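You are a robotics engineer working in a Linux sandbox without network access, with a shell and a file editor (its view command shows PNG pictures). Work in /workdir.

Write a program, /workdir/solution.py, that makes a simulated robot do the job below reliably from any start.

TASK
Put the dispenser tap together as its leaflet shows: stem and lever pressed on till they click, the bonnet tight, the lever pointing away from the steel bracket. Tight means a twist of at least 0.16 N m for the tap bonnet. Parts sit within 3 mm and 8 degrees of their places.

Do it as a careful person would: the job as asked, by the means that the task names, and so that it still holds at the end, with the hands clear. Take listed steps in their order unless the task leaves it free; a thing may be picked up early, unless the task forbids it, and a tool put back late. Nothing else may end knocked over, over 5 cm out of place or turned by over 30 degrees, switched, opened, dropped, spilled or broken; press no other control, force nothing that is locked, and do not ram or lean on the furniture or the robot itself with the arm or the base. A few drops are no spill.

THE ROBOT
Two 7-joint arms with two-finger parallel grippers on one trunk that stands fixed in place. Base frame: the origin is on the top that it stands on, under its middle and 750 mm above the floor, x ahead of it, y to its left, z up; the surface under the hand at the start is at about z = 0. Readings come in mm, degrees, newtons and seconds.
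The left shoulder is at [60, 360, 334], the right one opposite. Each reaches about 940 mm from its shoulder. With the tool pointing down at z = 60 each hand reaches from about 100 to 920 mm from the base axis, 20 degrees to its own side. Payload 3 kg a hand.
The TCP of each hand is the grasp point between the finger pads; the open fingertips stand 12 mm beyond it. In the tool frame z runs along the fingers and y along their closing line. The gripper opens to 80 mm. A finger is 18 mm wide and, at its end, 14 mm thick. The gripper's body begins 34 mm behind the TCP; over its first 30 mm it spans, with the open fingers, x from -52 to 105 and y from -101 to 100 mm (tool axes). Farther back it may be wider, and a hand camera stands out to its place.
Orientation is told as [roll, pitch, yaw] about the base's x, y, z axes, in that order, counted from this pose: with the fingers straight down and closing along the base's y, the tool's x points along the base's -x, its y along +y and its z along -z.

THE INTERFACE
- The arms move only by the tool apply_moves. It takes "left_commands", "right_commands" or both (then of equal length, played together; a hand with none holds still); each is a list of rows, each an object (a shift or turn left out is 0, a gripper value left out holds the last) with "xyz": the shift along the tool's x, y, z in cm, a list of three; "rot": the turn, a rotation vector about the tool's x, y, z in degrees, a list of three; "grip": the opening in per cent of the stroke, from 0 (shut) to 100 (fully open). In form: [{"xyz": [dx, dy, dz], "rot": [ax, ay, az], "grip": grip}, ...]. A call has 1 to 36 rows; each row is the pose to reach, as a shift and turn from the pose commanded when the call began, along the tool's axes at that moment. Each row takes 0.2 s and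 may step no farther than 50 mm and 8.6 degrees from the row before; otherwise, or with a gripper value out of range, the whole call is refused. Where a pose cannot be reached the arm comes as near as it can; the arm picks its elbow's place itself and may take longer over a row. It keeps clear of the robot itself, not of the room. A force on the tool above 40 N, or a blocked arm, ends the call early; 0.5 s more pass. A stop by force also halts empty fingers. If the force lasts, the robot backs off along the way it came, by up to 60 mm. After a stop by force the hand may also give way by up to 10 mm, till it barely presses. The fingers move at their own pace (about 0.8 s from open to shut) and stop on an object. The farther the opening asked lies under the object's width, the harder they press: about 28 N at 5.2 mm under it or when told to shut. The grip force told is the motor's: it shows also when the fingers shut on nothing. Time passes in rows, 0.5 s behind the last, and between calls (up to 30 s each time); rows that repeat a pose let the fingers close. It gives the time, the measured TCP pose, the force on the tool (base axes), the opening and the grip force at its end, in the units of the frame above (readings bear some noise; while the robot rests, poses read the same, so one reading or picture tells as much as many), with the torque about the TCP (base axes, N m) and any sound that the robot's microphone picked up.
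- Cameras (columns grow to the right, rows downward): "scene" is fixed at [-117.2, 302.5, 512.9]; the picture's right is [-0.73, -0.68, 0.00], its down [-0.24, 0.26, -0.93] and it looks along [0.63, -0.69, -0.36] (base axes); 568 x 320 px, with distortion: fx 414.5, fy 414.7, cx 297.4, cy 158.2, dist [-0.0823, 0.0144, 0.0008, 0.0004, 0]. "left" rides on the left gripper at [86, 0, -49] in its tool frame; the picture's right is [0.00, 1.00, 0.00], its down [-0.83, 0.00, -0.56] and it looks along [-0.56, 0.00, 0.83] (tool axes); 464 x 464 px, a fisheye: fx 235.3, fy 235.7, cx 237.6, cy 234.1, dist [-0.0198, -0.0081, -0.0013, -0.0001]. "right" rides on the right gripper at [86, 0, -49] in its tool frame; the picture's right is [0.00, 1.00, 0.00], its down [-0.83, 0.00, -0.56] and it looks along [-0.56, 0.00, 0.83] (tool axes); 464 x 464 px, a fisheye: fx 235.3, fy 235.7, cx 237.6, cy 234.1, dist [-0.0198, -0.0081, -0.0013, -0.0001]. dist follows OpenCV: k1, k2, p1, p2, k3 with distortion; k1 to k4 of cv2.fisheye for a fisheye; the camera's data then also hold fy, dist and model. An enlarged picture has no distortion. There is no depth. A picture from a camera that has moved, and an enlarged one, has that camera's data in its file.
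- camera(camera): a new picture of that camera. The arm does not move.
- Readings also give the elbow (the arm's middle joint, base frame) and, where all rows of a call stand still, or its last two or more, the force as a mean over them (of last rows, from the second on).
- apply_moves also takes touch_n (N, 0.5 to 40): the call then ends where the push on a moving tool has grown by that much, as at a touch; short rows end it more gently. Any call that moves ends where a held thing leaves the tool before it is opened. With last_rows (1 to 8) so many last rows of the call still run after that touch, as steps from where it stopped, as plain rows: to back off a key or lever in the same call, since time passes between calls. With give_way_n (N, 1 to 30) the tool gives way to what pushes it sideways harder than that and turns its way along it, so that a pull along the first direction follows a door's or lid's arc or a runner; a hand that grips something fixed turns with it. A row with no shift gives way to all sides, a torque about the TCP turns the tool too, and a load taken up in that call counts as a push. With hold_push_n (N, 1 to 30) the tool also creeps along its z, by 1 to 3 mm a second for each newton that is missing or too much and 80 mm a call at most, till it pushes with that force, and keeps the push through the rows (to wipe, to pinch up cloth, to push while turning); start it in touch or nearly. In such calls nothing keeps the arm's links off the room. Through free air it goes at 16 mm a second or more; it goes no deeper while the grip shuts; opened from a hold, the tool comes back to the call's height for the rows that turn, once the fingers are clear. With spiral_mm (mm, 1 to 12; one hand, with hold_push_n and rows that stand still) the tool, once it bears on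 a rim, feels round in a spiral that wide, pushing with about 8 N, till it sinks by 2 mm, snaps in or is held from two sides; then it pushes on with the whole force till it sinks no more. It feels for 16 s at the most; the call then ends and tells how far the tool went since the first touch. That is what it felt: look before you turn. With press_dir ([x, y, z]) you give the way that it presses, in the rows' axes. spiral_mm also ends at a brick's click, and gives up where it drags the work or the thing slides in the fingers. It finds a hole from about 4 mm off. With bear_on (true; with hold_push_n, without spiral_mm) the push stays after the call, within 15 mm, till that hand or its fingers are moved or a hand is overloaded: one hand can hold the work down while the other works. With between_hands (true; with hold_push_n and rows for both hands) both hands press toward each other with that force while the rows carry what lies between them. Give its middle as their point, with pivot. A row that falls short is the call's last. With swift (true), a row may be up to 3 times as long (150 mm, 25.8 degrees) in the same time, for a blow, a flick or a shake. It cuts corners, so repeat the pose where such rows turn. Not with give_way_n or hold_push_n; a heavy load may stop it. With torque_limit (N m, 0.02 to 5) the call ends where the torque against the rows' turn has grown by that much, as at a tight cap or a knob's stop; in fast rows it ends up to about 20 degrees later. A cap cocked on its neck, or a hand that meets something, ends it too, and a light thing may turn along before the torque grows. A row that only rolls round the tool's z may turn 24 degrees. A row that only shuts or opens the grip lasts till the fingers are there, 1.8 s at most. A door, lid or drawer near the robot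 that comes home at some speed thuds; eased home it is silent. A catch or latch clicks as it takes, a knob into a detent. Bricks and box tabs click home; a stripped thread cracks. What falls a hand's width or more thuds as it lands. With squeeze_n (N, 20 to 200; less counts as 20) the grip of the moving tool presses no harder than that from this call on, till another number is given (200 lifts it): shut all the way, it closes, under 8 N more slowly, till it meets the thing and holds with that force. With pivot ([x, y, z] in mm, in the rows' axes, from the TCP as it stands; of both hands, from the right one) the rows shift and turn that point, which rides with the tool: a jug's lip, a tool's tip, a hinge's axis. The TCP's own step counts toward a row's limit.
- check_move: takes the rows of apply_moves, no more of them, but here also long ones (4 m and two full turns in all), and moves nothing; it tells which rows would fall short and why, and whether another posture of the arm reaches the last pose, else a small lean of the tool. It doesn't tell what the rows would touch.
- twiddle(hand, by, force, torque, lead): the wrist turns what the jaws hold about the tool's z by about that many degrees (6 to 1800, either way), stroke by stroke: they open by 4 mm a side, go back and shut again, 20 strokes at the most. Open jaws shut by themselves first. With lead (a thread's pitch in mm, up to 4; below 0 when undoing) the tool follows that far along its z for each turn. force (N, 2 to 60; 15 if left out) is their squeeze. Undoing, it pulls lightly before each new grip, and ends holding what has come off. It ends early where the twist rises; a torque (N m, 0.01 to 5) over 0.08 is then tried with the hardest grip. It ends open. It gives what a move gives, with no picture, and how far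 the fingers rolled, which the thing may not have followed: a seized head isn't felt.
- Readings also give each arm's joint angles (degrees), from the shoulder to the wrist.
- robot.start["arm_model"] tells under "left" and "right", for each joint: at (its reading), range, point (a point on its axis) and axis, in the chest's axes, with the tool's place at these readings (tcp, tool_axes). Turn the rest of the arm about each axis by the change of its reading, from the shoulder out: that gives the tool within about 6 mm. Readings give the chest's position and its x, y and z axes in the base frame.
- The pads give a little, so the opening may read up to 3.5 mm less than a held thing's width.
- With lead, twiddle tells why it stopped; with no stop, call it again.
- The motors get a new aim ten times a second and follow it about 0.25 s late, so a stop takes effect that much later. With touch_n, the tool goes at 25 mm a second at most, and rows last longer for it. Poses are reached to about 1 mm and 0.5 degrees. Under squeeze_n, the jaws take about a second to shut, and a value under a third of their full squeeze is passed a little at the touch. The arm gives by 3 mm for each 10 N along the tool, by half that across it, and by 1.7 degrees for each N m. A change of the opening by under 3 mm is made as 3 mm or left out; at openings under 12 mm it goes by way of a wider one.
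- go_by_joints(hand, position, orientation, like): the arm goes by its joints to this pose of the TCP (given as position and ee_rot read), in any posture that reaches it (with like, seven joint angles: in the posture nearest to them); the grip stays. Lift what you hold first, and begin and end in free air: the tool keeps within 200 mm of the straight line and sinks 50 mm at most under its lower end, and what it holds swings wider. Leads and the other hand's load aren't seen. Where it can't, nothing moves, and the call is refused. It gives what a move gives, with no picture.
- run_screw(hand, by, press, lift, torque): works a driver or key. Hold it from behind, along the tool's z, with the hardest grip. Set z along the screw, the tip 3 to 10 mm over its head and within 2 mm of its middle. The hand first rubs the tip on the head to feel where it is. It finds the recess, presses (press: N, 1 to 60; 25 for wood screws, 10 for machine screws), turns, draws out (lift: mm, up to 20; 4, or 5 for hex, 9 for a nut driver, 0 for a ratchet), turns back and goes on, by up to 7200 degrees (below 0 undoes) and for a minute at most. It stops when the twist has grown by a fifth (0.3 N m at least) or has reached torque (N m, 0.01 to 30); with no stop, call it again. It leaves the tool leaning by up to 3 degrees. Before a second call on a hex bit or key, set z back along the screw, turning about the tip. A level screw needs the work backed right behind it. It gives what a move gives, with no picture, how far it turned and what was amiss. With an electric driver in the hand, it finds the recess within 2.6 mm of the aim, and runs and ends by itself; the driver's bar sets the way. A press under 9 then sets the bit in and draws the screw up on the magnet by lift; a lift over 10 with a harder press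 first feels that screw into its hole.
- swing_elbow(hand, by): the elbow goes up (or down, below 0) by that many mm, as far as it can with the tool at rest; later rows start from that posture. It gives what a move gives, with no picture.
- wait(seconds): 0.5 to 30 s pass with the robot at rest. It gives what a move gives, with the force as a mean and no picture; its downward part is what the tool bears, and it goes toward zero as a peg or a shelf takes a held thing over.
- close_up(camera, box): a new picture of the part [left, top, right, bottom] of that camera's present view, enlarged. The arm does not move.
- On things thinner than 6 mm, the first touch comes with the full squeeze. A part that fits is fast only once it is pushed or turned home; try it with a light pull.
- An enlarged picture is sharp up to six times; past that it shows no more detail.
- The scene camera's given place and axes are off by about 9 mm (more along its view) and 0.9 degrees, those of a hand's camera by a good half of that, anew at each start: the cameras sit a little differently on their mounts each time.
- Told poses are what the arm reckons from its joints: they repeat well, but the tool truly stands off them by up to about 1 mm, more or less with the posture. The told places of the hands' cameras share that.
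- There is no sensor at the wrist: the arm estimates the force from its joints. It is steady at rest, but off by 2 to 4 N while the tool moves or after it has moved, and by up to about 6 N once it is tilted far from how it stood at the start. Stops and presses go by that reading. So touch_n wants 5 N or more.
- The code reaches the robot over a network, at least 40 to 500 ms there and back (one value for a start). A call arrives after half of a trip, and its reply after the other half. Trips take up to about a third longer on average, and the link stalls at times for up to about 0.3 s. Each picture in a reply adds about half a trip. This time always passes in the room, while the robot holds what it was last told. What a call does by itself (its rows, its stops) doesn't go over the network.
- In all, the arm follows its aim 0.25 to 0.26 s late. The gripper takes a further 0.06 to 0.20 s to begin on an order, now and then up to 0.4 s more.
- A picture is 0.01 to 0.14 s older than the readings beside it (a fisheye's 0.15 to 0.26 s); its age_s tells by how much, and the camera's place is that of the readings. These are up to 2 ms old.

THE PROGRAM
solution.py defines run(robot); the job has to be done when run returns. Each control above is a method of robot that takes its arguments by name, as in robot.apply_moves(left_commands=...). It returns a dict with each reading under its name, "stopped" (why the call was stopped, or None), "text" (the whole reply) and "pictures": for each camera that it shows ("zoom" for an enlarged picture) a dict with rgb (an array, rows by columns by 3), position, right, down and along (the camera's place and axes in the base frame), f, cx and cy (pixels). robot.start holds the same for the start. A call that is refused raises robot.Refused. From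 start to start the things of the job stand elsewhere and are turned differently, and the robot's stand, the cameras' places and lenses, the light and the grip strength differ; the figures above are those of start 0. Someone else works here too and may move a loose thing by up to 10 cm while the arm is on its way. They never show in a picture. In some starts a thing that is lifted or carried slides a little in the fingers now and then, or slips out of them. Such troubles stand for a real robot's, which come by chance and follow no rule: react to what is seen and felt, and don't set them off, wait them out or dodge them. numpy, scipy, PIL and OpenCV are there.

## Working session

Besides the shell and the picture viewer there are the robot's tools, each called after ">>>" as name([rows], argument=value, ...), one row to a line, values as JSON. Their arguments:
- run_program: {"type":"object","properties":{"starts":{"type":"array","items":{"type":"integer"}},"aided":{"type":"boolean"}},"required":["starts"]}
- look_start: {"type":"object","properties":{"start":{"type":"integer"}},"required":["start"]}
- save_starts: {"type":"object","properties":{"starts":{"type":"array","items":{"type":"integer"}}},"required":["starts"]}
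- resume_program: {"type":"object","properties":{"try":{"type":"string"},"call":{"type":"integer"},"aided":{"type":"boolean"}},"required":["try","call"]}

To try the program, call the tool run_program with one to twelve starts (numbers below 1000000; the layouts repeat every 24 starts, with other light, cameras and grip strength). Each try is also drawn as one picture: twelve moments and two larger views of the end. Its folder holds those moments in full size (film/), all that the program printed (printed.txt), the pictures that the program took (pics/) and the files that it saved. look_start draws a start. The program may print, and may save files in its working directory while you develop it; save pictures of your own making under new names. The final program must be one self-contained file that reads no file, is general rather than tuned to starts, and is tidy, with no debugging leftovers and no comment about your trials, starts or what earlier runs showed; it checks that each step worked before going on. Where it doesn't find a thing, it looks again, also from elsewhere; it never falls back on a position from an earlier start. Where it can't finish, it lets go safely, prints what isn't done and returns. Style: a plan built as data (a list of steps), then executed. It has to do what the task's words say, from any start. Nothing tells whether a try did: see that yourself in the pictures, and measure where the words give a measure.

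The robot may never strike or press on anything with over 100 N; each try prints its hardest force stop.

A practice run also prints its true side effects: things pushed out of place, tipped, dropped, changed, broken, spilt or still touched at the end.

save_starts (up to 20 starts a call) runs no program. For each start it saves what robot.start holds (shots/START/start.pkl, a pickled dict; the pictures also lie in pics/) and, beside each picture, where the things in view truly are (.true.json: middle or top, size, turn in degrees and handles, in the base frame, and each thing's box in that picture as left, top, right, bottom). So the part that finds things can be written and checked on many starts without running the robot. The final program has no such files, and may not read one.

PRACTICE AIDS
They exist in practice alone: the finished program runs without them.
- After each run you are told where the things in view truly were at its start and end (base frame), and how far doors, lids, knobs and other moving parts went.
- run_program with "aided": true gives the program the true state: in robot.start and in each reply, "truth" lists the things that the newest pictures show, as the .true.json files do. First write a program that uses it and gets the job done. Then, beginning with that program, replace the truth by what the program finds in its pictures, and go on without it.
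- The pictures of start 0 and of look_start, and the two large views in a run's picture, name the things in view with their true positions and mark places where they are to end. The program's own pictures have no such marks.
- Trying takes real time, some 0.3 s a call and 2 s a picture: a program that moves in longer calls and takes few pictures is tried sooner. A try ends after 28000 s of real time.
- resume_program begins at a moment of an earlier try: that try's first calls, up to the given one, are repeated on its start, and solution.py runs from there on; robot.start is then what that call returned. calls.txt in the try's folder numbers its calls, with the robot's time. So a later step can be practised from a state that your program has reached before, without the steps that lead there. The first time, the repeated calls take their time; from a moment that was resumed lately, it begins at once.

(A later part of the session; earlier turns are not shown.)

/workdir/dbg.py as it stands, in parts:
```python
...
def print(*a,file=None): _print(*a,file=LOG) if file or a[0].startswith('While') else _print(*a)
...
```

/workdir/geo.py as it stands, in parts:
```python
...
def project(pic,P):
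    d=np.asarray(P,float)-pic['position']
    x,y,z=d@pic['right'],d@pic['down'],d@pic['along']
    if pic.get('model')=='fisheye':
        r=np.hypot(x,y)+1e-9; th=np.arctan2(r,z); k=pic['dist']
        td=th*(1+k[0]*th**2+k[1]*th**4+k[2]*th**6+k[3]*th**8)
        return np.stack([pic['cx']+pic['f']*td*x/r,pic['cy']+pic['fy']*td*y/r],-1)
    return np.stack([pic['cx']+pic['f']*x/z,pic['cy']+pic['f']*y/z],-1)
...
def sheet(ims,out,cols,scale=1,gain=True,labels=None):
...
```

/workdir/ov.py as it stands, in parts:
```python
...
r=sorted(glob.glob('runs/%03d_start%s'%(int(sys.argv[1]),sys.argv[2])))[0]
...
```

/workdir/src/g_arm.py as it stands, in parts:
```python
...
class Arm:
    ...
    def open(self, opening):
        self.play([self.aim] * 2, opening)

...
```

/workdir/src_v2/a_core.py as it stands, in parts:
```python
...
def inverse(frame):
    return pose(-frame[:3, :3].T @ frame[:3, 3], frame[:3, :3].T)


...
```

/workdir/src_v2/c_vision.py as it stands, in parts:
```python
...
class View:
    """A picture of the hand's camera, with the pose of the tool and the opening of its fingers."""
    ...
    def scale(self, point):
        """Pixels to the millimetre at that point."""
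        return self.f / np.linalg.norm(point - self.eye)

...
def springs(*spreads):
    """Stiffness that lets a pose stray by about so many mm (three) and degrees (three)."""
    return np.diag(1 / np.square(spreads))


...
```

```bash
cd /workdir && cat src/j_plan.py
```

```text
# ---------------------------------------------------------------- planning grips and ways

HOVER, TRAVEL_GAP, TAP_LEVEL = 45.0, 18.0, 45.0
# Costs: of setting a part down to grip it anew, of a plan that is good enough to look no further, and of a rough grip.
REGRIP, FAIR, ROUGH = 8.0, 14.0, 34.0
NOTHING = (np.inf, None)


def first(pair):
    return pair[0]


def cheapest(options, price, slack=0.0):
    """The best, give or take the slack, of rising (least cost, option) pairs; price gives the further cost and outcome."""
    best = NOTHING
    for least, option in options:
        if least + slack >= best[0]:
            break
        further, result = price(option)
        if least + further < best[0]:
            best = (least + further, result)
    return best


def joint_cost(path, near=None):
    """For each posture, a cost for being near a joint's limit, and far from the other posture."""
    ease = np.minimum(np.minimum(joint_room(path), 171 - path[:, 3]), 20)
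    change = 0 if near is None else np.maximum(abs(path - near).max(1) - 60, 0) / 60
    return np.where(ease > 3.5, 25 / np.maximum(ease, 1) - 1.25, np.inf) + change


def room_cost(solids, path):
    room = np.minimum(links_gaps(solids, path).min(0), 25)
    return np.where(room > 0, 30 / (np.maximum(room, 0) + 5) - 1, np.inf)


def posture_for(solids, tools, near):
    """The cost of the handiest posture from which the arm can follow the tool poses, and that posture."""
    found = postures(tools[-1], 5)
    found = found[joint_cost(found) < np.inf]
    if not len(found):
        return NOTHING
    costs = joint_cost(found, near) + room_cost(solids, found)

    def price(index):
        path = np.vstack([found[index], *follow(found[index], tools[-2::-1])])
        strain = joint_cost(path) + room_cost(solids, path)
        return strain.max() - strain[0] + max(abs(np.diff(path, axis=0)).max(initial=0) - 8, 0), path[-1]

    return cheapest([(costs[i], i) for i in np.argsort(costs)[:18:3]], price, 0.7)


class Reach:
    """A way for the hand to come down to a pose: against which direction, from which height and posture, how far open.

    lean is a turn that the hand starts with and gives up as it comes down.
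    """

    def __init__(self, goal, up, hover, joints, opening, lean=np.zeros(3)):
        self.goal, self.up, self.hover, self.joints, self.opening = goal, up, hover, joints, opening
        self.way = np.r_[up, lean / hover]

    def above(self, height):
        return nudged(self.goal, self.way * height)

    def height_of(self, tool):
        return (tool - self.goal)[:3, 3] @ self.up


def descent(tool, up, heights):
    return [shifted(tool, up * height) for height in heights]


def way_in(solids, tool, ups, hover, width, passing, give):
    """The cost, goal, direction and opening for bringing the hand to the pose, short by up to give where it must be.

    width is the opening on the part, passing the least that gets past it.
    """
    for play in (10, 5):
        opening = min(passing + play, 80)
        closing = np.linspace(width, opening, int((opening - width) / 24) + 2)
        lifts = np.linspace(0, give, 13)
        lifts = lifts[HAND_CORNERS.gaps(solids, descent(tool, ups[0], lifts), opening, 1) >= SLIT]
        goals = (shifted(tool, ups[0] * lift) for lift in lifts)
        goal = next((g for g in goals if FINE_HAND.gaps(solids, [g], closing, 1).min() >= SLIT), None)
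        if goal is None or opening < passing + 4:
            continue
        rooms = [FINE_HAND.gaps(solids, descent(goal, up, hover * np.array([0.1, 0.22, 0.4, 0.65, 1])), opening, 4) for up in ups]
        room, up = max(((r.min() + r[-1] / 4 - 1, up) for r, up in zip(rooms, ups) if r.min() >= SLIT), key=first, default=(-9, None))
        if room > (2 if play > 5 else -9):
            return (10 - play) / 3 + 1.5 * (4 - room) + 2 * (goal - tool)[2, 3] / give, (goal, up, opening)
    return NOTHING


def spins(part, frame):
    """The poses that are the same to a part."""
    if not part.round:
        return frame[None]
    sides = [frame, frame @ pose(Z * 12, DOWN)] if part is SPRING else [frame]
    upright = abs(frame[2, 2]) > 0.995
    return np.array([spun(side, yaw_of(side[0 if upright else 2, :3]) + by)
                     for side in sides for by in np.arange(0, 360, 7.5 if upright else 15)])


def nearest_rest(part, frame):
    """The rank of the rest that is nearest to a part's pose, and the turn into it."""
    ups = [(rank, same[:3, :3] @ up) for rank, up in enumerate(part.rests) for same in spins(part, frame)]
    rank, up = max(ups, key=lambda pair: pair[1][2])
    return rank, swing(up, Z)


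def settled(part, frame):
    """The pose into which a part drops when it is let go just over the table."""
    return part.lying(nearest_rest(part, frame)[1] @ frame[:3, :3], carry(frame, part.middle) * (1, 1, 0))


def holds(frames, grip):
    """Those of a lying part's poses in which the grip comes from above, and a cost for the hand's slant in each."""
    rises = np.clip(frames[:, 2, :3] @ grip.tool[:3, :3], -1, 1)
    lean, skew = np.degrees(np.arccos(-rises[:, 2])), np.degrees(np.arcsin(abs(rises[:, 1])))
    fit_ = (lean < 62) & (skew < 42)
    return frames[fit_], (lean / 20 + skew / 8)[fit_]


def free_places(solids, tap, near):
    """A few places on the bare table with room round them for the fingers and the hand, each with a cost."""
    places = box(np.arange(220, 521, 15), tap[1, 3] + np.arange(-270, 166, 15), [0])
    low, high = (gap(solids, places[:, None] + height * Z, enough=room) for height, room in ((10, 70), (55, 125)))
    costs = (-low / 8 - high / 10 + np.maximum(340 - np.linalg.norm((places - SHOULDER)[:, :2], axis=1), 0) / 20
             + np.linalg.norm(places - near, axis=1) / 200)
    found = []
    for index in np.argsort(costs):
        if low[index] > 36 and len(found) < 6 and all(np.linalg.norm(places[index] - p) > 55 for _, p in found):
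            found.append((costs[index], places[index]))
    return [(cost - found[0][0], place) for cost, place in found]


def roomy(solids, options):
    """Of (cost, tool pose, opening, option) rows, the costs and options that leave the hand room, the cheapest first."""
    options = sorted(options, key=first)
    for start in range(0, len(options), 200):
        some = options[start:start + 200]
        for hand in (HAND_CORNERS, COARSE_HAND):
            if some:
                _, tools, openings, _ = zip(*some)
                some = list(itertools.compress(some, hand.gaps(solids, tools, openings, 1) >= SLIT))
        yield from ((cost, option) for cost, _, _, option in some)


def pinched(local, more=0.0, deeper=0.0):
    """For each row of points in the tool's frame, how far either way those reach that lie between pads so much larger."""
    x, y, z = np.moveaxis(local, -1, 0)
    between_pads = np.maximum(np.maximum(abs(x) - 8.7, z - deeper - 11.8), (abs(x) + z - deeper - 18.2) * 0.7) < more
    return np.array([np.where(between_pads, side * y, -40).max(1) for side in (-1, 1)])


def rough_grips(solids, part, frame):
    """Ways to take a cramped part anyhow, found by drawing hand poses ever closer round the best so far.

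    A draw is the hand's yaw, skew and pitch and the place of its pads; one finger may sweep the part along.
    The part must not grow wider toward the pads' edges, or it would squirt out.
    """
    points, middle = carry(frame, part.skin), carry(frame, part.middle)
    sweep_cost = 0.8 if points[:, 2].min() > 1.5 or middle[2] > 13 else 0.15 if part.round else 0.4

    def rate(draws):
        yaws = about(2, np.radians(draws[:, 0]))
        tools = np.tile(np.eye(4), (len(draws), 1, 1))
        tools[:, :3, :3] = yaws @ about(0, np.radians(draws[:, 1])) @ about(1, np.radians(draws[:, 2])) @ DOWN
        tools[:, :3, 3] = middle + (yaws @ draws[:, 3:, None])[..., 0] - 7 * tools[:, :3, 2]
        local = (points - tools[:, None, :3, 3]) @ tools[:, :3, :3]
        inner, sides, outer = (pinched(local, more) for more in (-2.5, 0, 2))
        width, sweep = sides.sum(0), (sides[1] - sides[0]) / 2
        opening = 2 * pinched(local, 3, 30).max(0) + 5.5
        room = np.minimum(*(COARSE_HAND.gaps(solids, tools, o, 3) for o in (np.minimum(opening, 80), np.maximum(width, 0))))
        jam = gap(solids, points[::4] + 2 * Z - (sweep[:, None] * tools[:, :3, 1] * (1, 1, 0))[:, None], enough=0)
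        taper = (np.minimum(outer - inner, 6) + (outer - inner) / 10).sum(0)
        cost = (5 * taper + np.maximum(5 - width, 0) + abs(sweep) * sweep_cost - jam + abs(draws[:, 1:4]) @ (0.3, 0.05, 0.2)
                + (3 - room) + 8 * np.maximum(SLIT + 0.7 - room, 0) + 15 * np.maximum(opening - 81, 0))
        return cost, tools, width, sweep

    chance, found = np.random.default_rng(0), []
    for yaw, pitch in itertools.product(range(0, 360, 30), (-30, 30)):
        best = np.array([yaw, 0, pitch, 0, 0, 0]) + chance.normal(size=(80, 6)) * (12, 4, 16, 5, 10, 3)
        for _ in range(16):
            draws = np.vstack([best[:10], chance.multivariate_normal(best.mean(0), 2 * np.cov(best.T) + 0.05 * np.eye(6), 70)])
            cost, tools, widths, sweeps = rate(draws)
            best, index = draws[np.argsort(cost)[:14]], cost.argmin()
        tool = tools[index]
        point = carry(inverse(frame) @ tool, (0, sweeps[index], 7))
        found.append((cost[index], (Grip(point, inverse(frame) @ tool, max(widths[index], 5), give=1.5, rough=True), tool)))
    return sorted((option for option in found if option[0] < 60), key=first)


class Planner:
    """Plans how to get one part into the tap. Each plan is a cost and an outcome; spoilt tool poses cost more."""

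    def __init__(self, world, part, near, spoilt):
        self.world, self.part, self.near, self.spoilt = world, part, near, spoilt
        self.solids = world.solids(but=part)
        self.fitting, self.setting_down = map(functools.cache, (self.fitting, self.setting_down))
        self.places = free_places(self.solids[1:], world.tap, tool_at(near)[:3, 3])
        self.rests = [(cost + 3 * rank, frame, self.going_on(frame, rank)) for cost, place in self.places
                      for rank, up in enumerate(part.rests) for frame in part.resting(up, range(0, 360, 30), place)]

    def reach(self, tool, ups, hover, width, passing, give):
        cost, way = way_in(self.solids, tool, ups, hover, width, passing, give)
        if way is None:
            return NOTHING
        goal, up, opening = way
        hover = max(hover - (goal - tool)[2, 3], 20)
        strain, joints = posture_for(self.solids, descent(goal, up, np.linspace(hover, 0, 4)), self.near)
        alike = [np.linalg.norm(difference(goal, other) / (12, 12, 12, 25, 25, 25)) < 1 for other in self.spoilt]
        return cost + strain + 8 * sum(alike), Reach(goal, up, hover, joints, opening)

    def on_table(self, frame, grip, tool, give):
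        """The reach for a lying part: from straight above or along the fingers."""
        ups = [unit(Z - tool[:3, 1] * tool[2, 1]), -tool[:3, 2]]
        ups = [Z] if frame[2, 3] > TAP_LEVEL else ups if angle(*ups) > 8 else ups[:1]
        local = carry_each(np.array([inverse(t) @ frame for up in ups for t in descent(tool, up, range(0, 25, 4))]), self.part.skin)
        passing = 2 * abs(local[(abs(local[..., 0]) < 11) & (local[..., 2] < 13.5), 1]).max(initial=0)
        return self.reach(tool, ups, HOVER, grip.width, max(passing, grip.width), give)

    def at_tap(self, tools, hover, width, give):
        """The reach for the handiest of some tool poses over the tap."""
        costs = [joint_cost(postures(tool, 8), self.near).min(initial=np.inf) for tool in tools]
        return cheapest([(costs[i], i) for i in np.argsort(costs)],
                        lambda i: shifted_cost(self.reach(tools[i], [Z], hover, width, width, give), -costs[i]), 3)

    def fitting(self, grip):
        """The reach that puts the part, held in that grip, into the tap."""
        part = self.part
        tools = [tool for tool in spins(part, self.world.in_tap(part.landing))[::2] @ grip.tool
                 if angle(tool[:3, 2], -Z) < 100 and abs(tool[2, 1]) < 0.7]
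        if not grip.firm or not tools:
            return NOTHING
        low_camera = max(45 - carry(tools[0], MOUNT[:3, 3])[2] + tools[0][2, 3], 0) / 10
        return shifted_cost(self.at_tap(tools, part.brink + 20 - part.landing, grip.width, max(part.fall, 0.1)), low_camera)

    def from_above(self, height, width, aside=0):
        """The reach that has the lowest edge of the fingertips at that height, aside of the tap's axis."""
        down = pose(self.world.in_tap(height)[:3, 3], DOWN)
        tools = [spun(down, yaw) @ pose(axes=turn(pitch * Y)) @ pose((6.5 * np.sign(pitch), aside, -12))
                 for yaw in range(0, 360, 30) for pitch in (0, -14, 14)]
        return self.at_tap(tools, 20, width, 0.1)

    def turning(self, height, width, stroke):
        """The reach that has the fingers round the tap's axis, the wrist wound back so that it can roll by the stroke."""
        def leaned(joints, yaw):
            reach = Reach(tool_at(joints), Z, HOVER, None, width, 10 * heading(yaw))
            path = follow(joints, [reach.above(height) for height in np.linspace(0, HOVER, 4)[1:]])
            reach.joints = path[-1]
            return (joint_cost(path) + room_cost(self.solids, path)).max(), reach

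        def price(joints):
            tools = [spun(tool_at(joints), by) for by in np.linspace(0, stroke, 11)]
            if FINE_HAND.gaps(self.solids, tools, width, 1).min() < SLIT:
                return NOTHING
            return min((leaned(joints, yaw) for yaw in range(0, 360, 60)), key=first)

        starts = postures(pose(self.world.in_tap(height + 12)[:3, 3], DOWN), 3)
        starts[:, 6] = JOINT_RANGE[6].mean() - stroke / 3
        costs = joint_cost(starts, self.near) + room_cost(self.solids, starts)
        return cheapest([(costs[i], starts[i]) for i in np.argsort(costs)[:30:2]], price)

    def going_on(self, frame, rank):
        """A function that gives the cost of going on from a pose of rest."""
        return functools.cache(lambda: min(self.pick(frame, self.fitting, FAIR)[0], 30 + 10 * rank))

    def laying(self, grip, rests, give):
        """The reach for the best of some (cost, pose, cost of going on) in which to lay the part down."""
        def price(option):
            frame, onward = option
            cost, reach = self.on_table(frame, grip, frame @ grip.tool, give)
            return NOTHING if cost == np.inf else (cost + onward(), reach)

        options = [(REGRIP + cost, shifted(frame @ grip.tool, give * Z), grip.width + 5, (frame, onward))
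                   for cost, frame, onward in rests]
        return cheapest(itertools.islice(roomy(self.solids, options), 80), price, FAIR)

    def setting_down(self, grip):
        """Lays the part down for a new grip: in a pose of rest or, to roll it over, with the hand pitched far."""
        if grip.rough:
            return NOTHING
        if not grip.firm:
            return min((self.putting_back(grip, -leaning(pitch)) for pitch in (-32, 45)), key=first)
        return self.laying(grip, [(cost + slant, same, onward) for cost, frame, onward in self.rests
                                  for same, slant in zip(*holds(spins(self.part, frame)[::2], grip))], 3)

    def putting_back(self, grip, up):
        """Lays the part down with that direction of the tool upward, however it then topples."""
        axes = swing(grip.tool[:3, :3] @ up, Z)
        rank, fall = nearest_rest(self.part, pose(axes=axes))
        frames = [(cost + np.linalg.norm(turn_of(fall)) / 2, self.part.lying(turn(yaw * Z) @ axes, place))
                  for cost, place in self.places for yaw in range(0, 360, 20)]
        return self.laying(grip, [(cost, frame, self.going_on(settled(self.part, frame), rank)) for cost, frame in frames], 10)

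    def pick(self, frame, onward, limit=np.inf):
        """The part's pose, the grip and the reach for picking it up; onward plans the grip's use."""
        frames, options, known = spins(self.part, frame), [], {}
        for grip in (grip for grip in self.part.grips if grip.firm or onward != self.fitting):
            for (same, slant), twist in itertools.product(zip(*holds(frames, grip)), grip.twists):
                cost = grip.cost + slant + abs(twist) / 6
                if cost < limit:
                    tool = pivoted(same @ grip.tool, carry(same, grip.point), about(2, np.radians(twist)))
                    options.append((cost, shifted(tool, grip.give * Z), grip.width + 5, (same, grip, tool)))

        def price(option):
            same, grip, tool = option
            cost, reach = NOTHING if known.get(grip) == np.inf else self.on_table(same, grip, tool, grip.give)
            if cost < np.inf:
                known[grip] = onward(grip)[0]
            return cost + known.get(grip, 0), (same, grip, reach)

        return cheapest(roomy(self.solids, options), price, 4 if onward == self.fitting else FAIR + REGRIP)

    def grab(self, frame):
        """The same for a rough grip."""
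        def price(option):
            grip, tool = option
            cost, reach = self.on_table(frame, grip, tool, grip.give)
            return ROUGH + cost, (frame, grip, reach)

        return cheapest(rough_grips(self.solids, self.part, frame), price, ROUGH + 4)

    def best_pick(self, frame):
        best = self.pick(frame, self.fitting)
        if best[0] > FAIR + REGRIP:
            best = min(best, self.pick(frame, self.setting_down), key=first)
        cramped = all(np.linalg.norm((carry(frame, self.part.middle) - place)[:2]) > 40 for _, place in self.places)
        return best if best[0] < (ROUGH + 4 if cramped else np.inf) else min(best, self.grab(frame), key=first)


def shifted_cost(plan, by):
    return plan[0] + by, plan[1]


def route(solids, start, goal, opening, load, chance):
    """Postures that lead from one to the other while the arm, and the points of its load, keep clear.

    Toward an end that is close to a solid, less room is asked from that solid.
    """
    def gaps(path):
        tools, least = tool_at(path), links_gaps(solids, path) + 10
        points = np.concatenate([COARSE_HAND.at(tools, opening), carry_each(tools, load)], axis=1)
        least[:-1] = np.minimum(least[:-1], gap_to_each(solids, points, np.r_[COARSE_HAND.room, np.zeros(len(load))], TRAVEL_GAP))
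        return least

    def farthest(a, b):
        """The last posture on the way from a to b up to which all is clear."""
        path = np.linspace(a, b, int(abs(b - a).max() / 2) + 2)
        apart = np.linalg.norm(tool_at(path)[:, None, :3, 3] - tool_at(ends)[:, :3, 3], axis=2)
        grown = np.maximum(abs(path[:, None] - ends).max(2) / 4, apart / 10)
        needed = np.minimum((slack[:, None] + grown).min(2), TRAVEL_GAP)
        for k in range(1, len(path), 8):
            blocked = np.flatnonzero((gaps(path[k:k + 8]) < needed[:, k:k + 8]).any(0))
            if len(blocked):
                return path[k + blocked[0] - 1]
        return b

    def grow(tree, target):
        way = min(tree, key=lambda way: np.linalg.norm((way[-1] - target) * (1, 1, 1, 1, 0.6, 0.6, 0.4)))
        reached = farthest(way[-1], target)
        if reached is not target:
            reached = way[-1] + 0.8 * (reached - way[-1])
        tree.append(way + [reached])
        return tree[-1]

    ends = np.array([start, goal])
    slack = np.minimum(gaps(ends) - 1.5, 8)
    trees = [[start]], [[goal]]
    ways = [start], grow(trees[1], start)
    for count in range(1500):
        if ways[0][-1] is ways[1][-1]:
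            way, steps = ways[0] + ways[1][-2::-1], [start]
            while steps[-1] is not goal:
                after = next(i for i, posture in enumerate(way) if posture is steps[-1]) + 1
                steps.append(next((p for p in way[:after:-1] if farthest(steps[-1], p) is p), way[after]))
            return steps[1:]
        side = count % 2
        via = ends[side] + chance.uniform() ** 2 * (ends[1 - side] - ends[side]) + chance.normal(0, min(10 + count / 6, 60), 7)
        if count % 4 < 2:
            via = trees[side][chance.integers(len(trees[side]))][-1]
            via, = follow(via, [shifted(tool_at(via), chance.normal((-25, 25, 50), 45))])
        way = grow(trees[side], np.clip(via, JOINT_RANGE[:, 0] + 6, JOINT_RANGE[:, 1] - 6))
        ways = (way, grow(trees[1 - side], way[-1]))[::1 - 2 * side]
    raise Failed("there is no clear way for the arm")
```

```bash
cd /workdir && cat src/g_arm.py src/e_collision.py dbg.py dev.py
```

```text
# ---------------------------------------------------------------- moving the arm

DOWN = np.diag([-1.0, 1, -1])


def tool_axes(roll, pitch, yaw):
    return Rotation.from_euler("xyz", [roll, pitch, yaw], degrees=True).as_matrix() @ DOWN


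class Arm:
    """The right arm: its latest readings, the pose that it was last told and its moves."""

    def __init__(self, robot):
        self.robot, self.clicks = robot, 0
        self.note(robot.start)

    def note(self, reply, aim=None):
        self.tool = pose(reply["right_position"], tool_axes(*reply["right_ee_rot"]))
        self.joints = np.array(reply["right_joint angles"])
        self.force, self.torque = np.array(reply["right_wrist_force"]), np.array(reply["right_torque"])
        self.opening, self.squeeze = reply["right_opening"], reply["right_grip_force"]
        self.stopped = reply["stopped"]
        self.clicks += any("snap" in line or "click" in line for line in reply["text"].splitlines() if "heard" in line)
        short = "out of reach" in reply["text"]
        self.aim = self.tool if aim is None or self.stopped or short else aim
        if short:
            raise Failed("the arm cannot get there")

    def play(self, tools, opening=None, **options):
        steps = [inverse(self.aim) @ tool for tool in tools]
        grip = {} if opening is None else {"grip": float(np.clip(opening / 0.8, 0, 100))}
        rows = [{"xyz": (s[:3, 3] / 10).tolist(), "rot": turn_of(s[:3, :3]).tolist(), **grip} for s in steps]
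        self.note(self.robot.apply_moves(right_commands=rows, **options), tools[-1])

    def open(self, opening):
        self.play([self.aim] * 2, opening)

    def move(self, goal, step=8.0, turn_step=5.0, **options):
        """Goes straight to the pose, step mm to a row."""
        step = max(step, np.linalg.norm(goal[:3, 3] - self.aim[:3, 3]) / 32)
        self.play(between(self.aim, goal, step, turn_step) + [goal], **options)

    def approach(self, goal, shares=(0.5, 0.8, 1)):
        """Goes gently to the pose in legs, each making up for the lag of the last; False if it meets something."""
        start = self.tool
        for share in shares:
            tool = nudged(start, share * difference(start, goal))
            for _ in range(2):
                self.move(nudged(tool, np.clip(difference(self.tool, self.aim), -1.5, 1.5)), 3, touch_n=7)
                if not self.stopped:
                    break
            else:
                return False
        return True

    def sink(self, depth, limit, step):
        """Goes down in short steps, yielding sideways, till it is that deep, pushes with that force or hears a click.

        Gives the push at the end.
        """
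        free, floor, clicks = self.force, self.tool[2, 3] - depth, self.clicks
        for _ in range(int((depth + limit / 3) / step) + 2):
            push, left = self.force - free, self.tool[2, 3] - floor
            if push[2] > limit or left < 0.3 or self.clicks > clicks:
                break
            aside = push * (1, 1, 0)
            self.move(shifted(self.aim, 0.1 * unit(aside) * max(np.linalg.norm(aside) - 2.5, 0) - Z * min(step, left + 0.3)))
            if self.stopped:
                break
        return self.force[2] - free[2]

    def relax(self):
        self.move(self.tool)

    def take_posture(self, joints, halvings=3):
        """Goes by the joints, in shorter legs where the robot finds no way."""
        tool = tool_at(joints)
        orientation = Rotation.from_matrix(tool[:3, :3] @ DOWN).as_euler("xyz", degrees=True)
        try:
            self.note(self.robot.go_by_joints(hand="right", position=tool[:3, 3].tolist(),
                                              orientation=orientation.tolist(), like=joints.tolist()), tool)
        except self.robot.Refused:
            if not halvings:
                raise
            for leg in ((self.joints + joints) / 2, joints):
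                self.take_posture(leg, halvings - 1)
        if self.stopped:
            raise Failed("the arm was stopped on its way")
        if abs(link_frames(self.joints) - link_frames(joints))[:, :3, 3].max() > 90:
            raise Failed("the arm took another posture than it should")


# ---------------------------------------------------------------- keeping clear

def prism(outline, ys):
    """A solid from an outline in x and z, drawn out along y."""
    return np.array([(x, y, z) for x, z in outline for y in ys], float)


FINGER = (prism([(s * x, z) for s in (-1, 1) for x, z in ((8.8, -6), (8.8, 9.5), (6.5, 12))], (0, 15)),
          np.vstack([box((-9, 9), (8, 15), [4]), box((-10.5, 10.5), (12, 27), (-24, -34))]))
PALM = (np.vstack([box((-x, x), (-y, y), zs) for x, y, zs in ((10, 92, [-34]), (18, 83, [-34]), (12, 102, (-45, -100)),
                                                              (20, 92, (-45, -100)))]),
        box((-31, 31), (-50, 50), (-75, -113)), box((-52, -20), (-15, 15), (-46, -84)),
        prism([(70, -50), (90, -46), (107, -64), (108, -76), (100, -90), (70, -80)], (-18, 18)),
        prism([(20, -85), (30, -105), (100, -90), (70, -65)], (-10, 10)),
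        lathe((46, -110), (46, -165), sides=12), box((-30, 30), (-92, 80), (-113, -160)))
WRIST = lathe((48, -200), (48, -240), (48, -280), sides=12)
TRUNK = box((-250, 70), (-35, 35), (0, 1200))
PALM_MARGIN, LINK_MARGIN, SLIT = 3, 15, 0.4

# Balls that cover the arm's links: link, centre in the link's frame, radius.
BALLS = np.array([(2, 0, 0, -170, 62), (2, 0, 0, -90, 62), (3, 0, -52, 0, 62), (3, 0, 52, 0, 62),
                  (4, 0, 0, -320, 62), (4, 0, 0, -245, 60), (4, 0, 55, -180, 45), (4, 0, 80, -120, 38),
                  (4, 0, 85, -60, 40), (4, 0, 78, 0, 54), (5, 0, 0, 0, 56), (5, -44, 0, 0, 54),
                  (5, -88, 0, -55, 36), (5, -88, 0, 0, 36), (5, -88, 0, 45, 36)], float)
# Rods that the hand and wrist must miss: link, two ends in the link's frame, radius, balls they may touch.
RODS = [(0, (0, 0, -334), (0, 0, -60), 75, 5), (1, (0, -70, 0), (0, 70, 0), 60, 6), (1, (0, 0, 0), (0, 0, 250), 62, 7),
        (4, (0, 0, -330), (0, 0, -230), 58, len(BALLS)), (4, (0, 50, -200), (0, 88, -40), 32, len(BALLS))]


class Solid:
    """An obstacle, to be missed by the margin."""

    def __init__(self, clouds, frame=np.eye(4), margin=0.0):
        self.shape, self.margin = Shape(*[carry(frame, c) for c in clouds]), margin
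        self.low, self.high = self.shape.points.min(0), self.shape.points.max(0)


class Hand:
    """Points on the hand in the tool's frame, as close together as asked, and the room that each needs."""

    def __init__(self, finger_spacing, palm_spacing):
        finger, palm = skin(finger_spacing, *FINGER), np.vstack([skin(palm_spacing, *PALM), WRIST])
        self.shut = np.vstack([finger, finger * (1, -1, 1), palm])
        self.spread = np.outer(np.repeat([0.5, -0.5, 0], [len(finger), len(finger), len(palm)]), Y)
        self.room = np.repeat([0.0, PALM_MARGIN], [2 * len(finger), len(palm)])

    def at(self, tools, openings):
        return carry_each(np.array(tools), self.shut + np.reshape(openings, (-1, 1, 1)) * self.spread)

    def gaps(self, solids, tools, openings, enough):
        """For each tool pose, the room that the hand keeps from the solids at that opening."""
        return gap(solids, self.at(tools, openings), self.room, enough)


HAND_CORNERS, COARSE_HAND, FINE_HAND = Hand(500, 500), Hand(8, 20), Hand(3.5, 10)


def hand_shape(opening):
    """What of the hand can come between its camera and a thing."""
    return Shape(box((-20, 20), (-103, 103), (-34, -100)), *[(cloud + Y * opening / 2) * (1, side, 1) for cloud in FINGER for side in (1, -1)])


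def gap_to_each(solids, points, room=0.0, enough=40.0):
    """For each solid and each row of points, how much more than their room they keep from it, up to enough."""
    room = np.broadcast_to(room, points.shape[:-1])
    least = np.full((len(solids), len(points)), float(enough))
    low, high = points - room[..., None], points + room[..., None]
    lowest, highest = low.min((0, 1)), high.max((0, 1))
    for solid, rows in zip(solids, least):
        under, over = solid.low - enough - solid.margin, solid.high + enough + solid.margin
        if (highest > under).all() and (lowest < over).all():
            near = np.nonzero(((high > under) & (low < over)).all(2))
            np.minimum.at(rows, near[0], solid.shape.distance(points[near]) - room[near] - solid.margin)
    return least


def gap(solids, points, room=0.0, enough=40.0):
    return gap_to_each(solids, points, room, enough).min(0, initial=enough)


def links_gaps(solids, path):
    """For each solid, and last for the arm itself, the room that the links keep from it in each posture."""
    frames = link_frames(path)
    holders = frames[:, BALLS[:, 0].astype(int)]
    balls = (holders[..., :3, :3] @ BALLS[:, 1:4, None])[..., 0] + holders[..., :3, 3]
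    points = np.concatenate([balls, carry_each(frames[:, 6], np.vstack(PALM))], axis=1)
    radii = np.r_[BALLS[:, 4], np.zeros(points.shape[1] - len(BALLS))] + LINK_MARGIN
    least = np.full(len(path), 40.0)
    for link, start, end, radius, first in RODS:
        a, b = carry_each(frames[:, link], np.array([start, end], float)).transpose(1, 0, 2)[:, :, None]
        t = np.clip(((points[:, first:] - a) * (b - a)).sum(-1) / ((b - a) ** 2).sum(-1), 0, 1)
        apart = np.linalg.norm(points[:, first:] - a - t[..., None] * (b - a), axis=-1)
        least = np.minimum(least, (apart - radii[first:]).min(1) - radius)
    return np.vstack([gap_to_each(solids, balls, BALLS[:, 4] + LINK_MARGIN), least])


# ================================================================ development overlay
import pickle, time, traceback
np.set_printoptions(suppress=True,linewidth=200,precision=1)
LOG=open('log.txt','w')
def log(*a): print(*a,file=LOG); LOG.flush()
NCALL=[0]; CROPS=[]; WK=[]
_print=print
def print(*a,file=None): _print(*a,file=LOG) if file or a[0].startswith('While') else _print(*a)
def overlay(view,pairs,label,extra=None):
    im=view.rgb.astype(np.float32); im=(255*np.clip(im/np.percentile(im,99.5),0,1)**0.7).astype(np.uint8)
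    for (model,frame),col in zip(pairs,((0,255,0),(255,0,255),(255,255,0))):
        for u in view.project(carry(frame,model.seen(view,frame)[0])):
            cv2.circle(im,(int(round(u[0]*16)),int(round(u[1]*16))),10,col,-1,cv2.LINE_AA,4)
    n=len(CROPS); CROPS.append(n)
    cv2.putText(im,'%d %s'%(n,label),(4,18),0,0.6,(0,0,0),4); cv2.putText(im,'%d %s'%(n,label),(4,18),0,0.6,(255,255,0),1)
    cv2.imwrite('o%03d.jpg'%n,im[...,::-1])
    w=WK[0].world
    pickle.dump(dict(pic={k:v for k,v in view.picture.items()},tool=view.tool,op=view.opening,camera=view.camera,frames=[f for m,f in pairs],label=label,extra=extra,
        tap=w.tap,board=w.board,fixed=[(s.shape.clouds,s.margin) for s in w.fixed],seated={p.name:h for p,h in w.seated.items()},places={p.name:f for p,f in w.places.items()},truth=dict(WK[0].robot.truth)),open('o%03d.pkl'%n,'wb'))
    return n
class Spy:
    def __init__(s,r): s.r=r; s.start=r.start if 'right' in r.start.get('pictures',{}) else {**r.wait(seconds=0.5),'pictures':r.camera(camera='right')['pictures']}; s.Refused=r.Refused; s.truth={}
    def __getattr__(s,name):
        f=getattr(s.r,name)
        def g(**k):
            try: r=f(**k)
            except s.Refused as e: log('REFUSED',name,str(e)[:300],k.get('like') and np.array(k['like'])); raise
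            NCALL[0]+=1
            for t in r.get('truth',[]) or []: s.truth[t['name']]=t
            if name not in('camera','close_up','check_move'):
                o=' '.join('%s=%s'%(a[:3],b) for a,b in k.items() if a not in('right_commands','left_commands','hand','position','orientation','like'))
                x=[l for l in r['text'].split('\n') if l and not l.strip().startswith(('left','right_','chest','clock','truth','right joints allow','stopped','stops so far'))]
                q=np.array(r['right_joint angles']); dev=' dev %.0f'%abs(q-k['like']).max() if k.get('like') else ''
                log('#%d t%.0f'%(NCALL[0],r['clock']),name[:2],len(k.get('right_commands',[])) or '',o,np.array(r['right_position']),str(q.round().astype(int).tolist()).replace(' ','') if name[0]=='g' or r['stopped'] else '','F',np.array(r['right_wrist_force']),r['right_torque'][2],'op',r['right_opening'],round(r['right_grip_force']),dev,('STOP '+r['stopped'].replace('(right hand)','')[:70]) if r['stopped'] else '',' / '.join(x)[:300])
            return r
        return g
def pz(part,f): return '%s mid %s tilt %.1f az %.0f yaw %.1f'%(part.name,carry(f,part.middle),angle(f[:3,2],Z),yaw_of(f[:3,2]),yaw_of(f[:3,0]))
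_TN={'seal cup':'seal cup','stem':'valve stem','spring':'tap spring','bonnet':'tap bonnet','lever':'blue tap lever'}
def tru(part):
    t=WK[0].robot.truth.get(_TN[part.name]); return 'TRUE %s tilt %s'%(t['centre'],t.get('tilt')) if t else ''
_fh=fit_held
def fit_held(part,view,guess,grip,lifted):
    f,s=_fh(part,view,guess,grip,lifted); n=overlay(view,[(part.shape,f)],'held %.2f'%s,(part.name,guess,grip.point,grip.tool,grip.width,lifted))
    a,b=inverse(view.tool)@guess,inverse(view.tool)@f
    log('  o%d held'%n,pz(part,f),'sup %.2f'%s,'point',carry(b,grip.point),'moved',carry(b,grip.point)-carry(a,grip.point),difference(a,b)[3:],tru(part)); return f,s
_ol=or_leaning
def or_leaning(part,views,frame,support):
    f,s=_ol(part,views,frame,support)
    if len(views)==1: log('  o%d look'%overlay(views[0],[(part.shape,f)],'look %.2f'%s,(part.name,)),pz(part,f),'sup %.2f'%s,tru(part))
    return f,s
_fi=fit_in_tap
def fit_in_tap(part,views,tap):
    f=_fi(part,views,tap)
    log('  o%d INTAP'%overlay(views[-1],[] if f is None else [(part.shape,f)],'in',(part.name,)),part.name,*(['None'] if f is None else [(f-tap)[:3,3]+Z*tap[2,3],'tilt %.1f yaw %.1f'%(angle(f[:3,2],Z),yaw_of(f[:3,0])),'sup %.2f'%fit(part.shape,views,f,springs(*[.01]*6),[0.5])[1]]),tru(part)); return f
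_ti=Worker.tap_in
def _tap_in(self,view):
    t=self.world.tap; f=_ti(self,view); log('  tap',f[:3,3],'by',difference(t,f)[:3],'sight',unit(self.world.tap[:3,3]+70*Z-view.eye)); return f
Worker.tap_in=_tap_in
_rd=World.read
def _read(self,st):
    _rd(self,st); log('SURVEY tap',self.tap[:3,3],'board',None if self.board is None else self.board[:3,3],*['\n    '+pz(p,f)+' '+tru(p) for p,f in self.places.items()])
World.read=_read
def pitch_of(g): return round(float(np.degrees(np.arctan2(g.tool[2,0],-g.tool[2,2]))))
_bp=Planner.best_pick
def _best(self,frame):
    t=time.time(); r=_bp(self,frame)
    if r[1] is None: log('PICK NONE',pz(self.part,frame))
    else:
        same,grip,reach=r[1]
        log('PICK',self.part.name,'cost %.0f'%r[0],'point',grip.point,'w',grip.width,'rough'*grip.rough,'pitch',pitch_of(grip),'lean %.0f'%angle(reach.goal[:3,2],-Z),'goal',reach.goal[:3,3],'open %.1f'%reach.opening,'q',reach.joints.round(),'%.0fs'%(time.time()-t))
    return r
Planner.best_pick=_best
def _wrap(name,after=None):
    f=getattr(Worker,name)
    def g(self,*a):
        r=f(self,*a); after(self,r); return r
    def h(self,*a):
        log(name.upper(),'call',NCALL[0]); return f(self,*a)
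    setattr(Worker,name,g if after else h)
for _n in ('lay_down','feel_in','press','let_go'): _wrap(_n)
_wrap('twist',lambda w,r: log('TWIST %.2f'%r))
_sk=Arm.sink
def _sink(self,*a):
    r=_sk(self,*a); w=WK[0]; log('SUNK push %.1f'%r,'' if w.part is None else 'held at %s'%w.held()[:3,3]); return r
Arm.sink=_sink
def _save(w):
    W=w.world
    pickle.dump(dict(mount=w.eye.mount,tap=W.tap,board=W.board,fixed=[(s.shape.clouds,s.margin) for s in W.fixed],places={p.name:f for p,f in W.places.items()},seated={p.name:h for p,h in W.seated.items()},clicked=[p.name for p in w.clicked]),open('state%d.pkl'%NCALL[0],'wb'))
def _load(w,path):
    d=pickle.load(open(path,'rb')); W=w.world; N={p.name:p for p in PARTS}
    w.eye.mount,W.tap,W.board=d['mount'],d['tap'],d['board']; W.fixed=[Solid(c,margin=m) for c,m in d['fixed']]
    W.places={N[k]:f for k,f in d['places'].items()}; W.seated={N[k]:h for k,h in d['seated'].items()}; w.clicked={N[k] for k in d['clicked']}
_co=carry_out
RESUME=None
def carry_out(worker,aim,action,*things):
    if not WK:
        WK.append(worker)
        if RESUME: _load(worker,RESUME[0])
    if RESUME and aim in [s[0] for s in PLAN[:RESUME[1]]]: return True
    log('STEP',aim,'call',NCALL[0],'cpu %.0f'%time.process_time()); _save(worker)
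    def act(w,*t):
        try: return action(w,*t)
        except Failed as e: raise
    return _co(worker,aim,act,*things)
_run=run
def run(robot):
    try: _run(Spy(robot)); log('END call',NCALL[0],'cpu %.0f'%time.process_time())
    except Exception: log('CRASH',traceback.format_exc()); raise
import sys,glob,pickle,json
for _f in sorted(glob.glob('/workdir/src/[a-z]_*.py')): exec(compile(open(_f).read(),_f,'exec'))
from PIL import Image
from geo import sheet, truth
np.set_printoptions(suppress=True,linewidth=170,precision=2)
def camT(p): return pose(p['position'],Rotation.from_matrix(np.stack([p['right'],p['down'],p['along']],1)).as_matrix())
def draw(view,edges,frame,col=(0,255,0),im=None,s=1):
    if im is None:
        im=view.rgb.astype(np.float32); im=(255*np.clip(im/np.percentile(im,99.5),0,1)**0.7).astype(np.uint8)
        im=cv2.resize(im,None,fx=s,fy=s,interpolation=cv2.INTER_CUBIC)
    P=edges.seen(view,frame)[0]
    for u in view.project(carry(frame,P)):
        u=(u+0.5)*s-0.5
        cv2.circle(im,(int(round(u[0]*16)),int(round(u[1]*16))),10,col,-1,cv2.LINE_AA,4)
    return im
NOM=pose([86,0,-49],Rotation.from_matrix([[0,-0.82645,-0.563],[1,0,0],[0,-0.563,0.82645]]).as_matrix())
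def loadrun(r):
    o=pickle.load(open(r+'/out.pkl','rb')); x=np.load(r+'/calib.npy')
    dl=np.mean([p['position']-p['tcp'][0]-p['tcp'][1]@[86,0,-49] for p in o],0)
    V={}
    for p in o:
        v=View(p,shifted(camT(p),-dl)@pose(x[3:6],turn(x[:3]))); v.pic=p
        V[p['tag']+('F' if 'model' in p else '')]=v
    return V
def loadsurvey(r,mount=None):
    o,tr=pickle.load(open(r+'/out.pkl','rb')); V={}
    for p in o: V.setdefault(p['tag'],[]).append(View(p,p['tool'],p['op'],MOUNT if mount is None else mount))
    return V
_LF=[(637,-391,-89),(607,-359,-80),(568,-400,-83),(624,-409,-86),(599,-202,-88),(607,-305,-90),(617,-472,-98),(608,-225,-100),(645,-400,-89),(635,-456,-92),(581,-241,-82),(623,-368,-85),(636,-307,-91),(596,-290,-94),(610,-320,-90),(629,-257,-88),(616,-295,-87),(621,-243,-89),(601,-229,-88),(567,-390,-91),(604,-220,-100),(594,-285,-84),(577,-336,-86),(542,-268,-86)]
TN={'seal cup':'seal cup','stem':'valve stem','spring':'tap spring','bonnet':'tap bonnet','lever':'blue tap lever'}
def tr(i):
    i%=24; T=truth(i); o={k:np.array(T[v]['centre']) for k,v in TN.items()}
    b={6:(387,-628,-82),11:(248,-503,-65)}.get(i) or (*T['tap parts board']['centre'][:2],T['tap parts board']['yaw'])
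    m=T['mill parts board']['centre'] if 'mill parts board' in T else np.array(T['mill spindle']['centre'])+(-55,80,0); o['tap']=np.array([m[0]-9.4,m[1]-300,0]); o['wall']=m[1]-635; o['board']=np.array(b); o['leaflet']=np.array(_LF[i])
    return o
SUR=sorted(glob.glob('/workdir/runs/01[23]_start*'),key=lambda r:int(r.split('start')[1]))
def stations(i,mount=None):
    V=loadsurvey(SUR[i],pickle.load(open('/workdir/v/mounts.pkl','rb'))[i] if mount is None else mount)
    return [Station(V[f'wide{k}'][0],V[f'tile{k}']) for k in range(3)],V
def crop(v,model,f,p,h=45,s=3):
    u=v.project(p); im=draw(v,model,f,s=s); u=(u*s).astype(int); im=np.pad(im,((400,400),(400,400),(0,0)))
    return im[u[1]+400-s*h:u[1]+400+s*h,u[0]+400-s*h:u[0]+400+s*h]
def loadworld(i):
    W=pickle.load(open(f'/workdir/v/world{i}.pkl','rb')); w=World(); w.tap,w.board=W[:2]; w.fixed=[Solid(c,margin={3:1.5,4:3}.get(m,m) if W[2][2][1]==4 else m) for c,m in W[2] if len(c)!=len(TAP_BULK)]
    w.fixed.append(Solid([box((w.fixed[2].high[0],1400),(-1400,900),(0,1500))]))
    w.places={p:W[3][p.name] for p in PARTS if p.name in W[3]}; return w
def pitch_of(g): return round(float(np.degrees(np.arctan2(g.tool[2,0],-g.tool[2,2]))))
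def topdraw(w,tools=(),s=0.8,title=''):
    im=np.full((int(480*s),int(480*s),3),235,np.uint8); ty=w.tap[1,3]
    px=lambda P: np.c_[(ty+120-P[:,1])*s,(580-P[:,0])*s].astype(np.int32)
    def poly(c,col,fill=True):
        h=cv2.convexHull(px(c)); cv2.fillConvexPoly(im,h,col,cv2.LINE_AA) if fill else cv2.polylines(im,[h],True,col,1,cv2.LINE_AA)
    for so in w.fixed[1:]+[Solid(TAP_BULK,w.tap)]:
        for c in so.shape.clouds: g=int(200-min(c[:,2].max(),100)); poly(c,(g,g,g))
    for p,col in zip(PARTS,((230,90,20),(0,0,0),(0,160,0),(255,255,120),(30,80,230))):
        if p in w.places:
            for c in p.bulk: poly(carry(w.places[p],c),col)
    for T,op in tools:
        for c in PALM: poly(carry(T,c),(255,0,0),False)
        for sd in (1,-1): poly(carry(T,(FINGER[0]+Y*op/2)*(1,sd,1)),(255,0,255),False)
    cv2.putText(im,str(title),(3,16),0,0.6,(200,0,0),2); return im
def loadmoment(run,start,n):
    r='/workdir/runs/%03d_start%d'%(run,start); o=pickle.load(open(r+'/o%03d.pkl'%n,'rb')); N={p.name:p for p in PARTS}
    import os
    st=[f for f in sorted(glob.glob(r+'/state*.pkl'),key=lambda f:int(f.split('state')[-1][:-4])) if os.path.getmtime(f)<=os.path.getmtime(r+'/o%03d.pkl'%n)]
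    d=pickle.load(open((st or sorted(glob.glob(r+'/state*.pkl'),key=lambda f:int(f.split('state')[-1][:-4])))[-1],'rb'))
    w=World(); w.tap,w.board=o['tap'],o['board']; w.fixed=[Solid(c,margin=m) for c,m in o.get('fixed',d['fixed'])]
    w.places={N[k]:f for k,f in o['places'].items()}; S=o.get('seated',d['seated']); w.seated={N[k]:(S[k] if isinstance(S,dict) else N[k].seat) for k in S}
    v=View(o['pic'],o['tool'],o['op'],inverse(o['tool'])@o['camera'])
    return w,v,o
```

```bash
cd /workdir && ls runs | tr '\n' ' ' | head -c 3000; echo; cat t3.py; cat ov.py; cat > t19.py <<'EOF'
from dev import *
import os
rows=[]
for f in sorted(glob.glob('runs/0[2-9]*_start*/o*.pkl')):
    o=pickle.load(open(f,'rb'))
    if o.get('extra') and o['extra'][0]=='spring':
        t=o.get('truth',{}).get('tap spring')
        rows.append((f,o['label'],None if t is None else (t['centre'],t.get('tilt'))))
pickle.dump(rows,open('v/springs.pkl','wb'))
print(len(rows), sum(r[1].startswith('look') for r in rows), sum(r[2] is not None for r in rows))
EOF
python3 t19.py
```

```text
002_start1 004_start0 005_start0 006_start0 007_start6 007_start8 007_start9 008_start8 008_start9 009_start1 009_start11 009_start16 009_start3 010_start1 012_start24 012_start25 012_start26 012_start27 012_start28 012_start29 012_start30 012_start31 012_start32 012_start33 012_start34 012_start35 013_start36 013_start37 013_start38 013_start39 013_start40 013_start41 013_start42 013_start43 013_start44 013_start45 013_start46 013_start47 014_start16 015_start16 016_start16 017_start16 018_start16 019_start16 020_start16 021_start16 022_start16 023_start16 024_start0 024_start1 024_start2 024_start3 024_start4 024_start5 025_start0 025_start2 025_start3 025_start4 025_start5 025_start7 026_start3 027_start3 028_start52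 028_start60 028_start61 028_start62 028_start66 028_start68 028_start70 028_start71 029_start8 030_start16 031_start0 032_start0 033_start0 034_start61 034_start62 034_start66 034_start68 034_start70 034_start71 
from dev import *
import time
C=pickle.load(open('v/calib.pkl','rb')); ims=[]
for i in map(int,sys.argv[1:]):
    S,V=stations(i,C[i][0]); T=tr(i); t=time.time()
    w=World(); w.tap=C[i][1]; w.read(S)
    print(i,round(time.time()-t),[(int(np.linalg.norm(carry(w.places[p],p.middle)-T[p.name])),round(angle(w.places[p][:3,2],Z))) if p in w.places else None for p in PARTS],flush=True)
    pickle.dump((w.tap,w.board,[(s.shape.clouds,s.margin) for s in w.fixed],{p.name:f for p,f in w.places.items()}),open(f'v/world{i}.pkl','wb'))
import sys,glob,cv2,numpy as np
from geo import sheet
r=sorted(glob.glob('runs/%03d_start%s'%(int(sys.argv[1]),sys.argv[2])))[0]
fs=sorted(glob.glob(r+'/o*.jpg'))
if len(sys.argv)>3 and sys.argv[3]!='all':
    ids=[k for a in sys.argv[3].split(',') for k in (range(int(a.split('-')[0]),int(a.split('-')[1])+1) if '-' in a else [int(a)])]
    fs=[fs[k] for k in ids if k<len(fs)]
sc=float(sys.argv[4]) if len(sys.argv)>4 else 0.6
sheet([cv2.imread(f)[...,::-1] for f in fs],'v/m1.png',min(len(fs),int(1900/464/sc)),scale=sc,gain=False)
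181 74 181
```

```bash
cd /workdir && cat geo.py | head -40; cat > t20.py <<'EOF'
from dev import *
rows=pickle.load(open('v/springs.pkl','rb'))
L=[r for r in rows if r[1].startswith('look')]
ims=[]
for k,(f,l,t) in enumerate(L):
    o=pickle.load(open(f,'rb')); v=View(o['pic'],o['tool'],o['op'],inverse(o['tool'])@o['camera'])
    c=np.array(t[0]); u=v.project(c); s=v.scale(c); h=int(13*s)
    im=np.pad(v.rgb,((200,200),(200,200),(0,0))); u=(u+200).astype(int)
    im=im[max(u[1]-h,0):u[1]+h,max(u[0]-h,0):u[0]+h].astype(np.float32)
    if im.size==0: continue
    im=(255*np.clip(im/np.percentile(im,99.5),0,1)**0.7).astype(np.uint8)
    im=cv2.resize(im,(160,160),interpolation=cv2.INTER_CUBIC)
    cv2.putText(im,'%d %s %.1f'%(k,l[5:],s),(2,12),0,0.45,(255,255,0),1)
    ims.append(im)
    if k%4==0: print(k,f[5:],t)
sheet(ims,'v/m1.png',12,scale=1,gain=False)
EOF
python3 t20.py
```

```text
import numpy as np, cv2, pickle, json
from PIL import Image
def project(pic,P):
    d=np.asarray(P,float)-pic['position']
    x,y,z=d@pic['right'],d@pic['down'],d@pic['along']
    if pic.get('model')=='fisheye':
        r=np.hypot(x,y)+1e-9; th=np.arctan2(r,z); k=pic['dist']
        td=th*(1+k[0]*th**2+k[1]*th**4+k[2]*th**6+k[3]*th**8)
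        return np.stack([pic['cx']+pic['f']*td*x/r,pic['cy']+pic['fy']*td*y/r],-1)
    return np.stack([pic['cx']+pic['f']*x/z,pic['cy']+pic['f']*y/z],-1)
def topview(pic,x0=100,x1=700,y0=-850,y1=-50,z=0,s=1.0):
    X,Y=np.meshgrid(np.arange(x1,x0,-s),np.arange(y1,y0,-s),indexing='ij')
    uv=project(pic,np.stack([X,Y,np.full_like(X,z)],-1)).astype(np.float32)
    return cv2.remap(pic['rgb'],uv[...,0],uv[...,1],cv2.INTER_CUBIC)
def truth(i):
    T={}
    for c in ['scene','left','right']:
        for t in json.load(open(f'shots/{i}/pics/000_{c}.true.json'))['things']: T[t['name']]=t
    return T
def sheet(ims,out,cols,scale=1,gain=True,labels=None):
    t=[]
    for k,im in enumerate(ims):
        im=im.astype(np.float32)
        if gain: im=255*(np.clip(im/np.percentile(im,99.5),0,1))**0.7
        im=cv2.resize(im.astype(np.uint8),None,fx=scale,fy=scale,interpolation=cv2.INTER_CUBIC if scale>1 else cv2.INTER_AREA)
        if labels: cv2.putText(im,str(labels[k]),(3,12),0,0.45,(255,255,0))
        t.append(im)
    H=max(i.shape[0] for i in t);W=max(i.shape[1] for i in t)
    m=np.zeros((H*((len(t)+cols-1)//cols),W*cols,3),np.uint8)
    for k,im in enumerate(t): m[k//cols*H:k//cols*H+im.shape[0],k%cols*W:k%cols*W+im.shape[1]]=im
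    Image.fromarray(m).save(out)
0 023_start16/o012.pkl ([449.0, -449.0, 6.0], 0)
16 024_start1/o033.pkl ([411.0, -393.0, 6.0], 0)
20 024_start1/o041.pkl ([411.0, -393.0, 6.0], 0)
24 024_start5/o012.pkl ([404.0, -395.0, 20.0], 0)
28 024_start5/o020.pkl ([344.0, -360.0, 20.0], 0)
32 025_start2/o017.pkl ([277.0, -517.0, 20.0], 0)
36 025_start7/o019.pkl ([440.0, -431.0, 6.0], 0)
40 028_start60/o021.pkl ([231.0, -212.0, 6.0], 0)
44 028_start62/o012.pkl ([263.0, -251.0, 6.0], 0)
48 028_start68/o017.pkl ([416.0, -273.0, 6.0], 0)
52 028_start70/o016.pkl ([420.0, -616.0, 6.0], 0)
56 028_start70/o020.pkl ([496.0, -570.0, 6.0], 0)
60 034_start61/o017.pkl ([300.0, -515.0, 6.0], 0)
64 034_start62/o021.pkl ([339.0, -216.0, 74.0], 0)
68 034_start68/o016.pkl ([416.0, -273.0, 6.0], 0)
72 034_start71/o017.pkl ([402.0, -360.0, 20.0], 0)/workdir/t20.py:11: RuntimeWarning: invalid value encountered in divide
  im=(255*np.clip(im/np.percentile(im,99.5),0,1)**0.7).astype(np.uint8)
/workdir/t20.py:11: RuntimeWarning: invalid value encountered in cast
  im=(255*np.clip(im/np.percentile(im,99.5),0,1)**0.7).astype(np.uint8)
```

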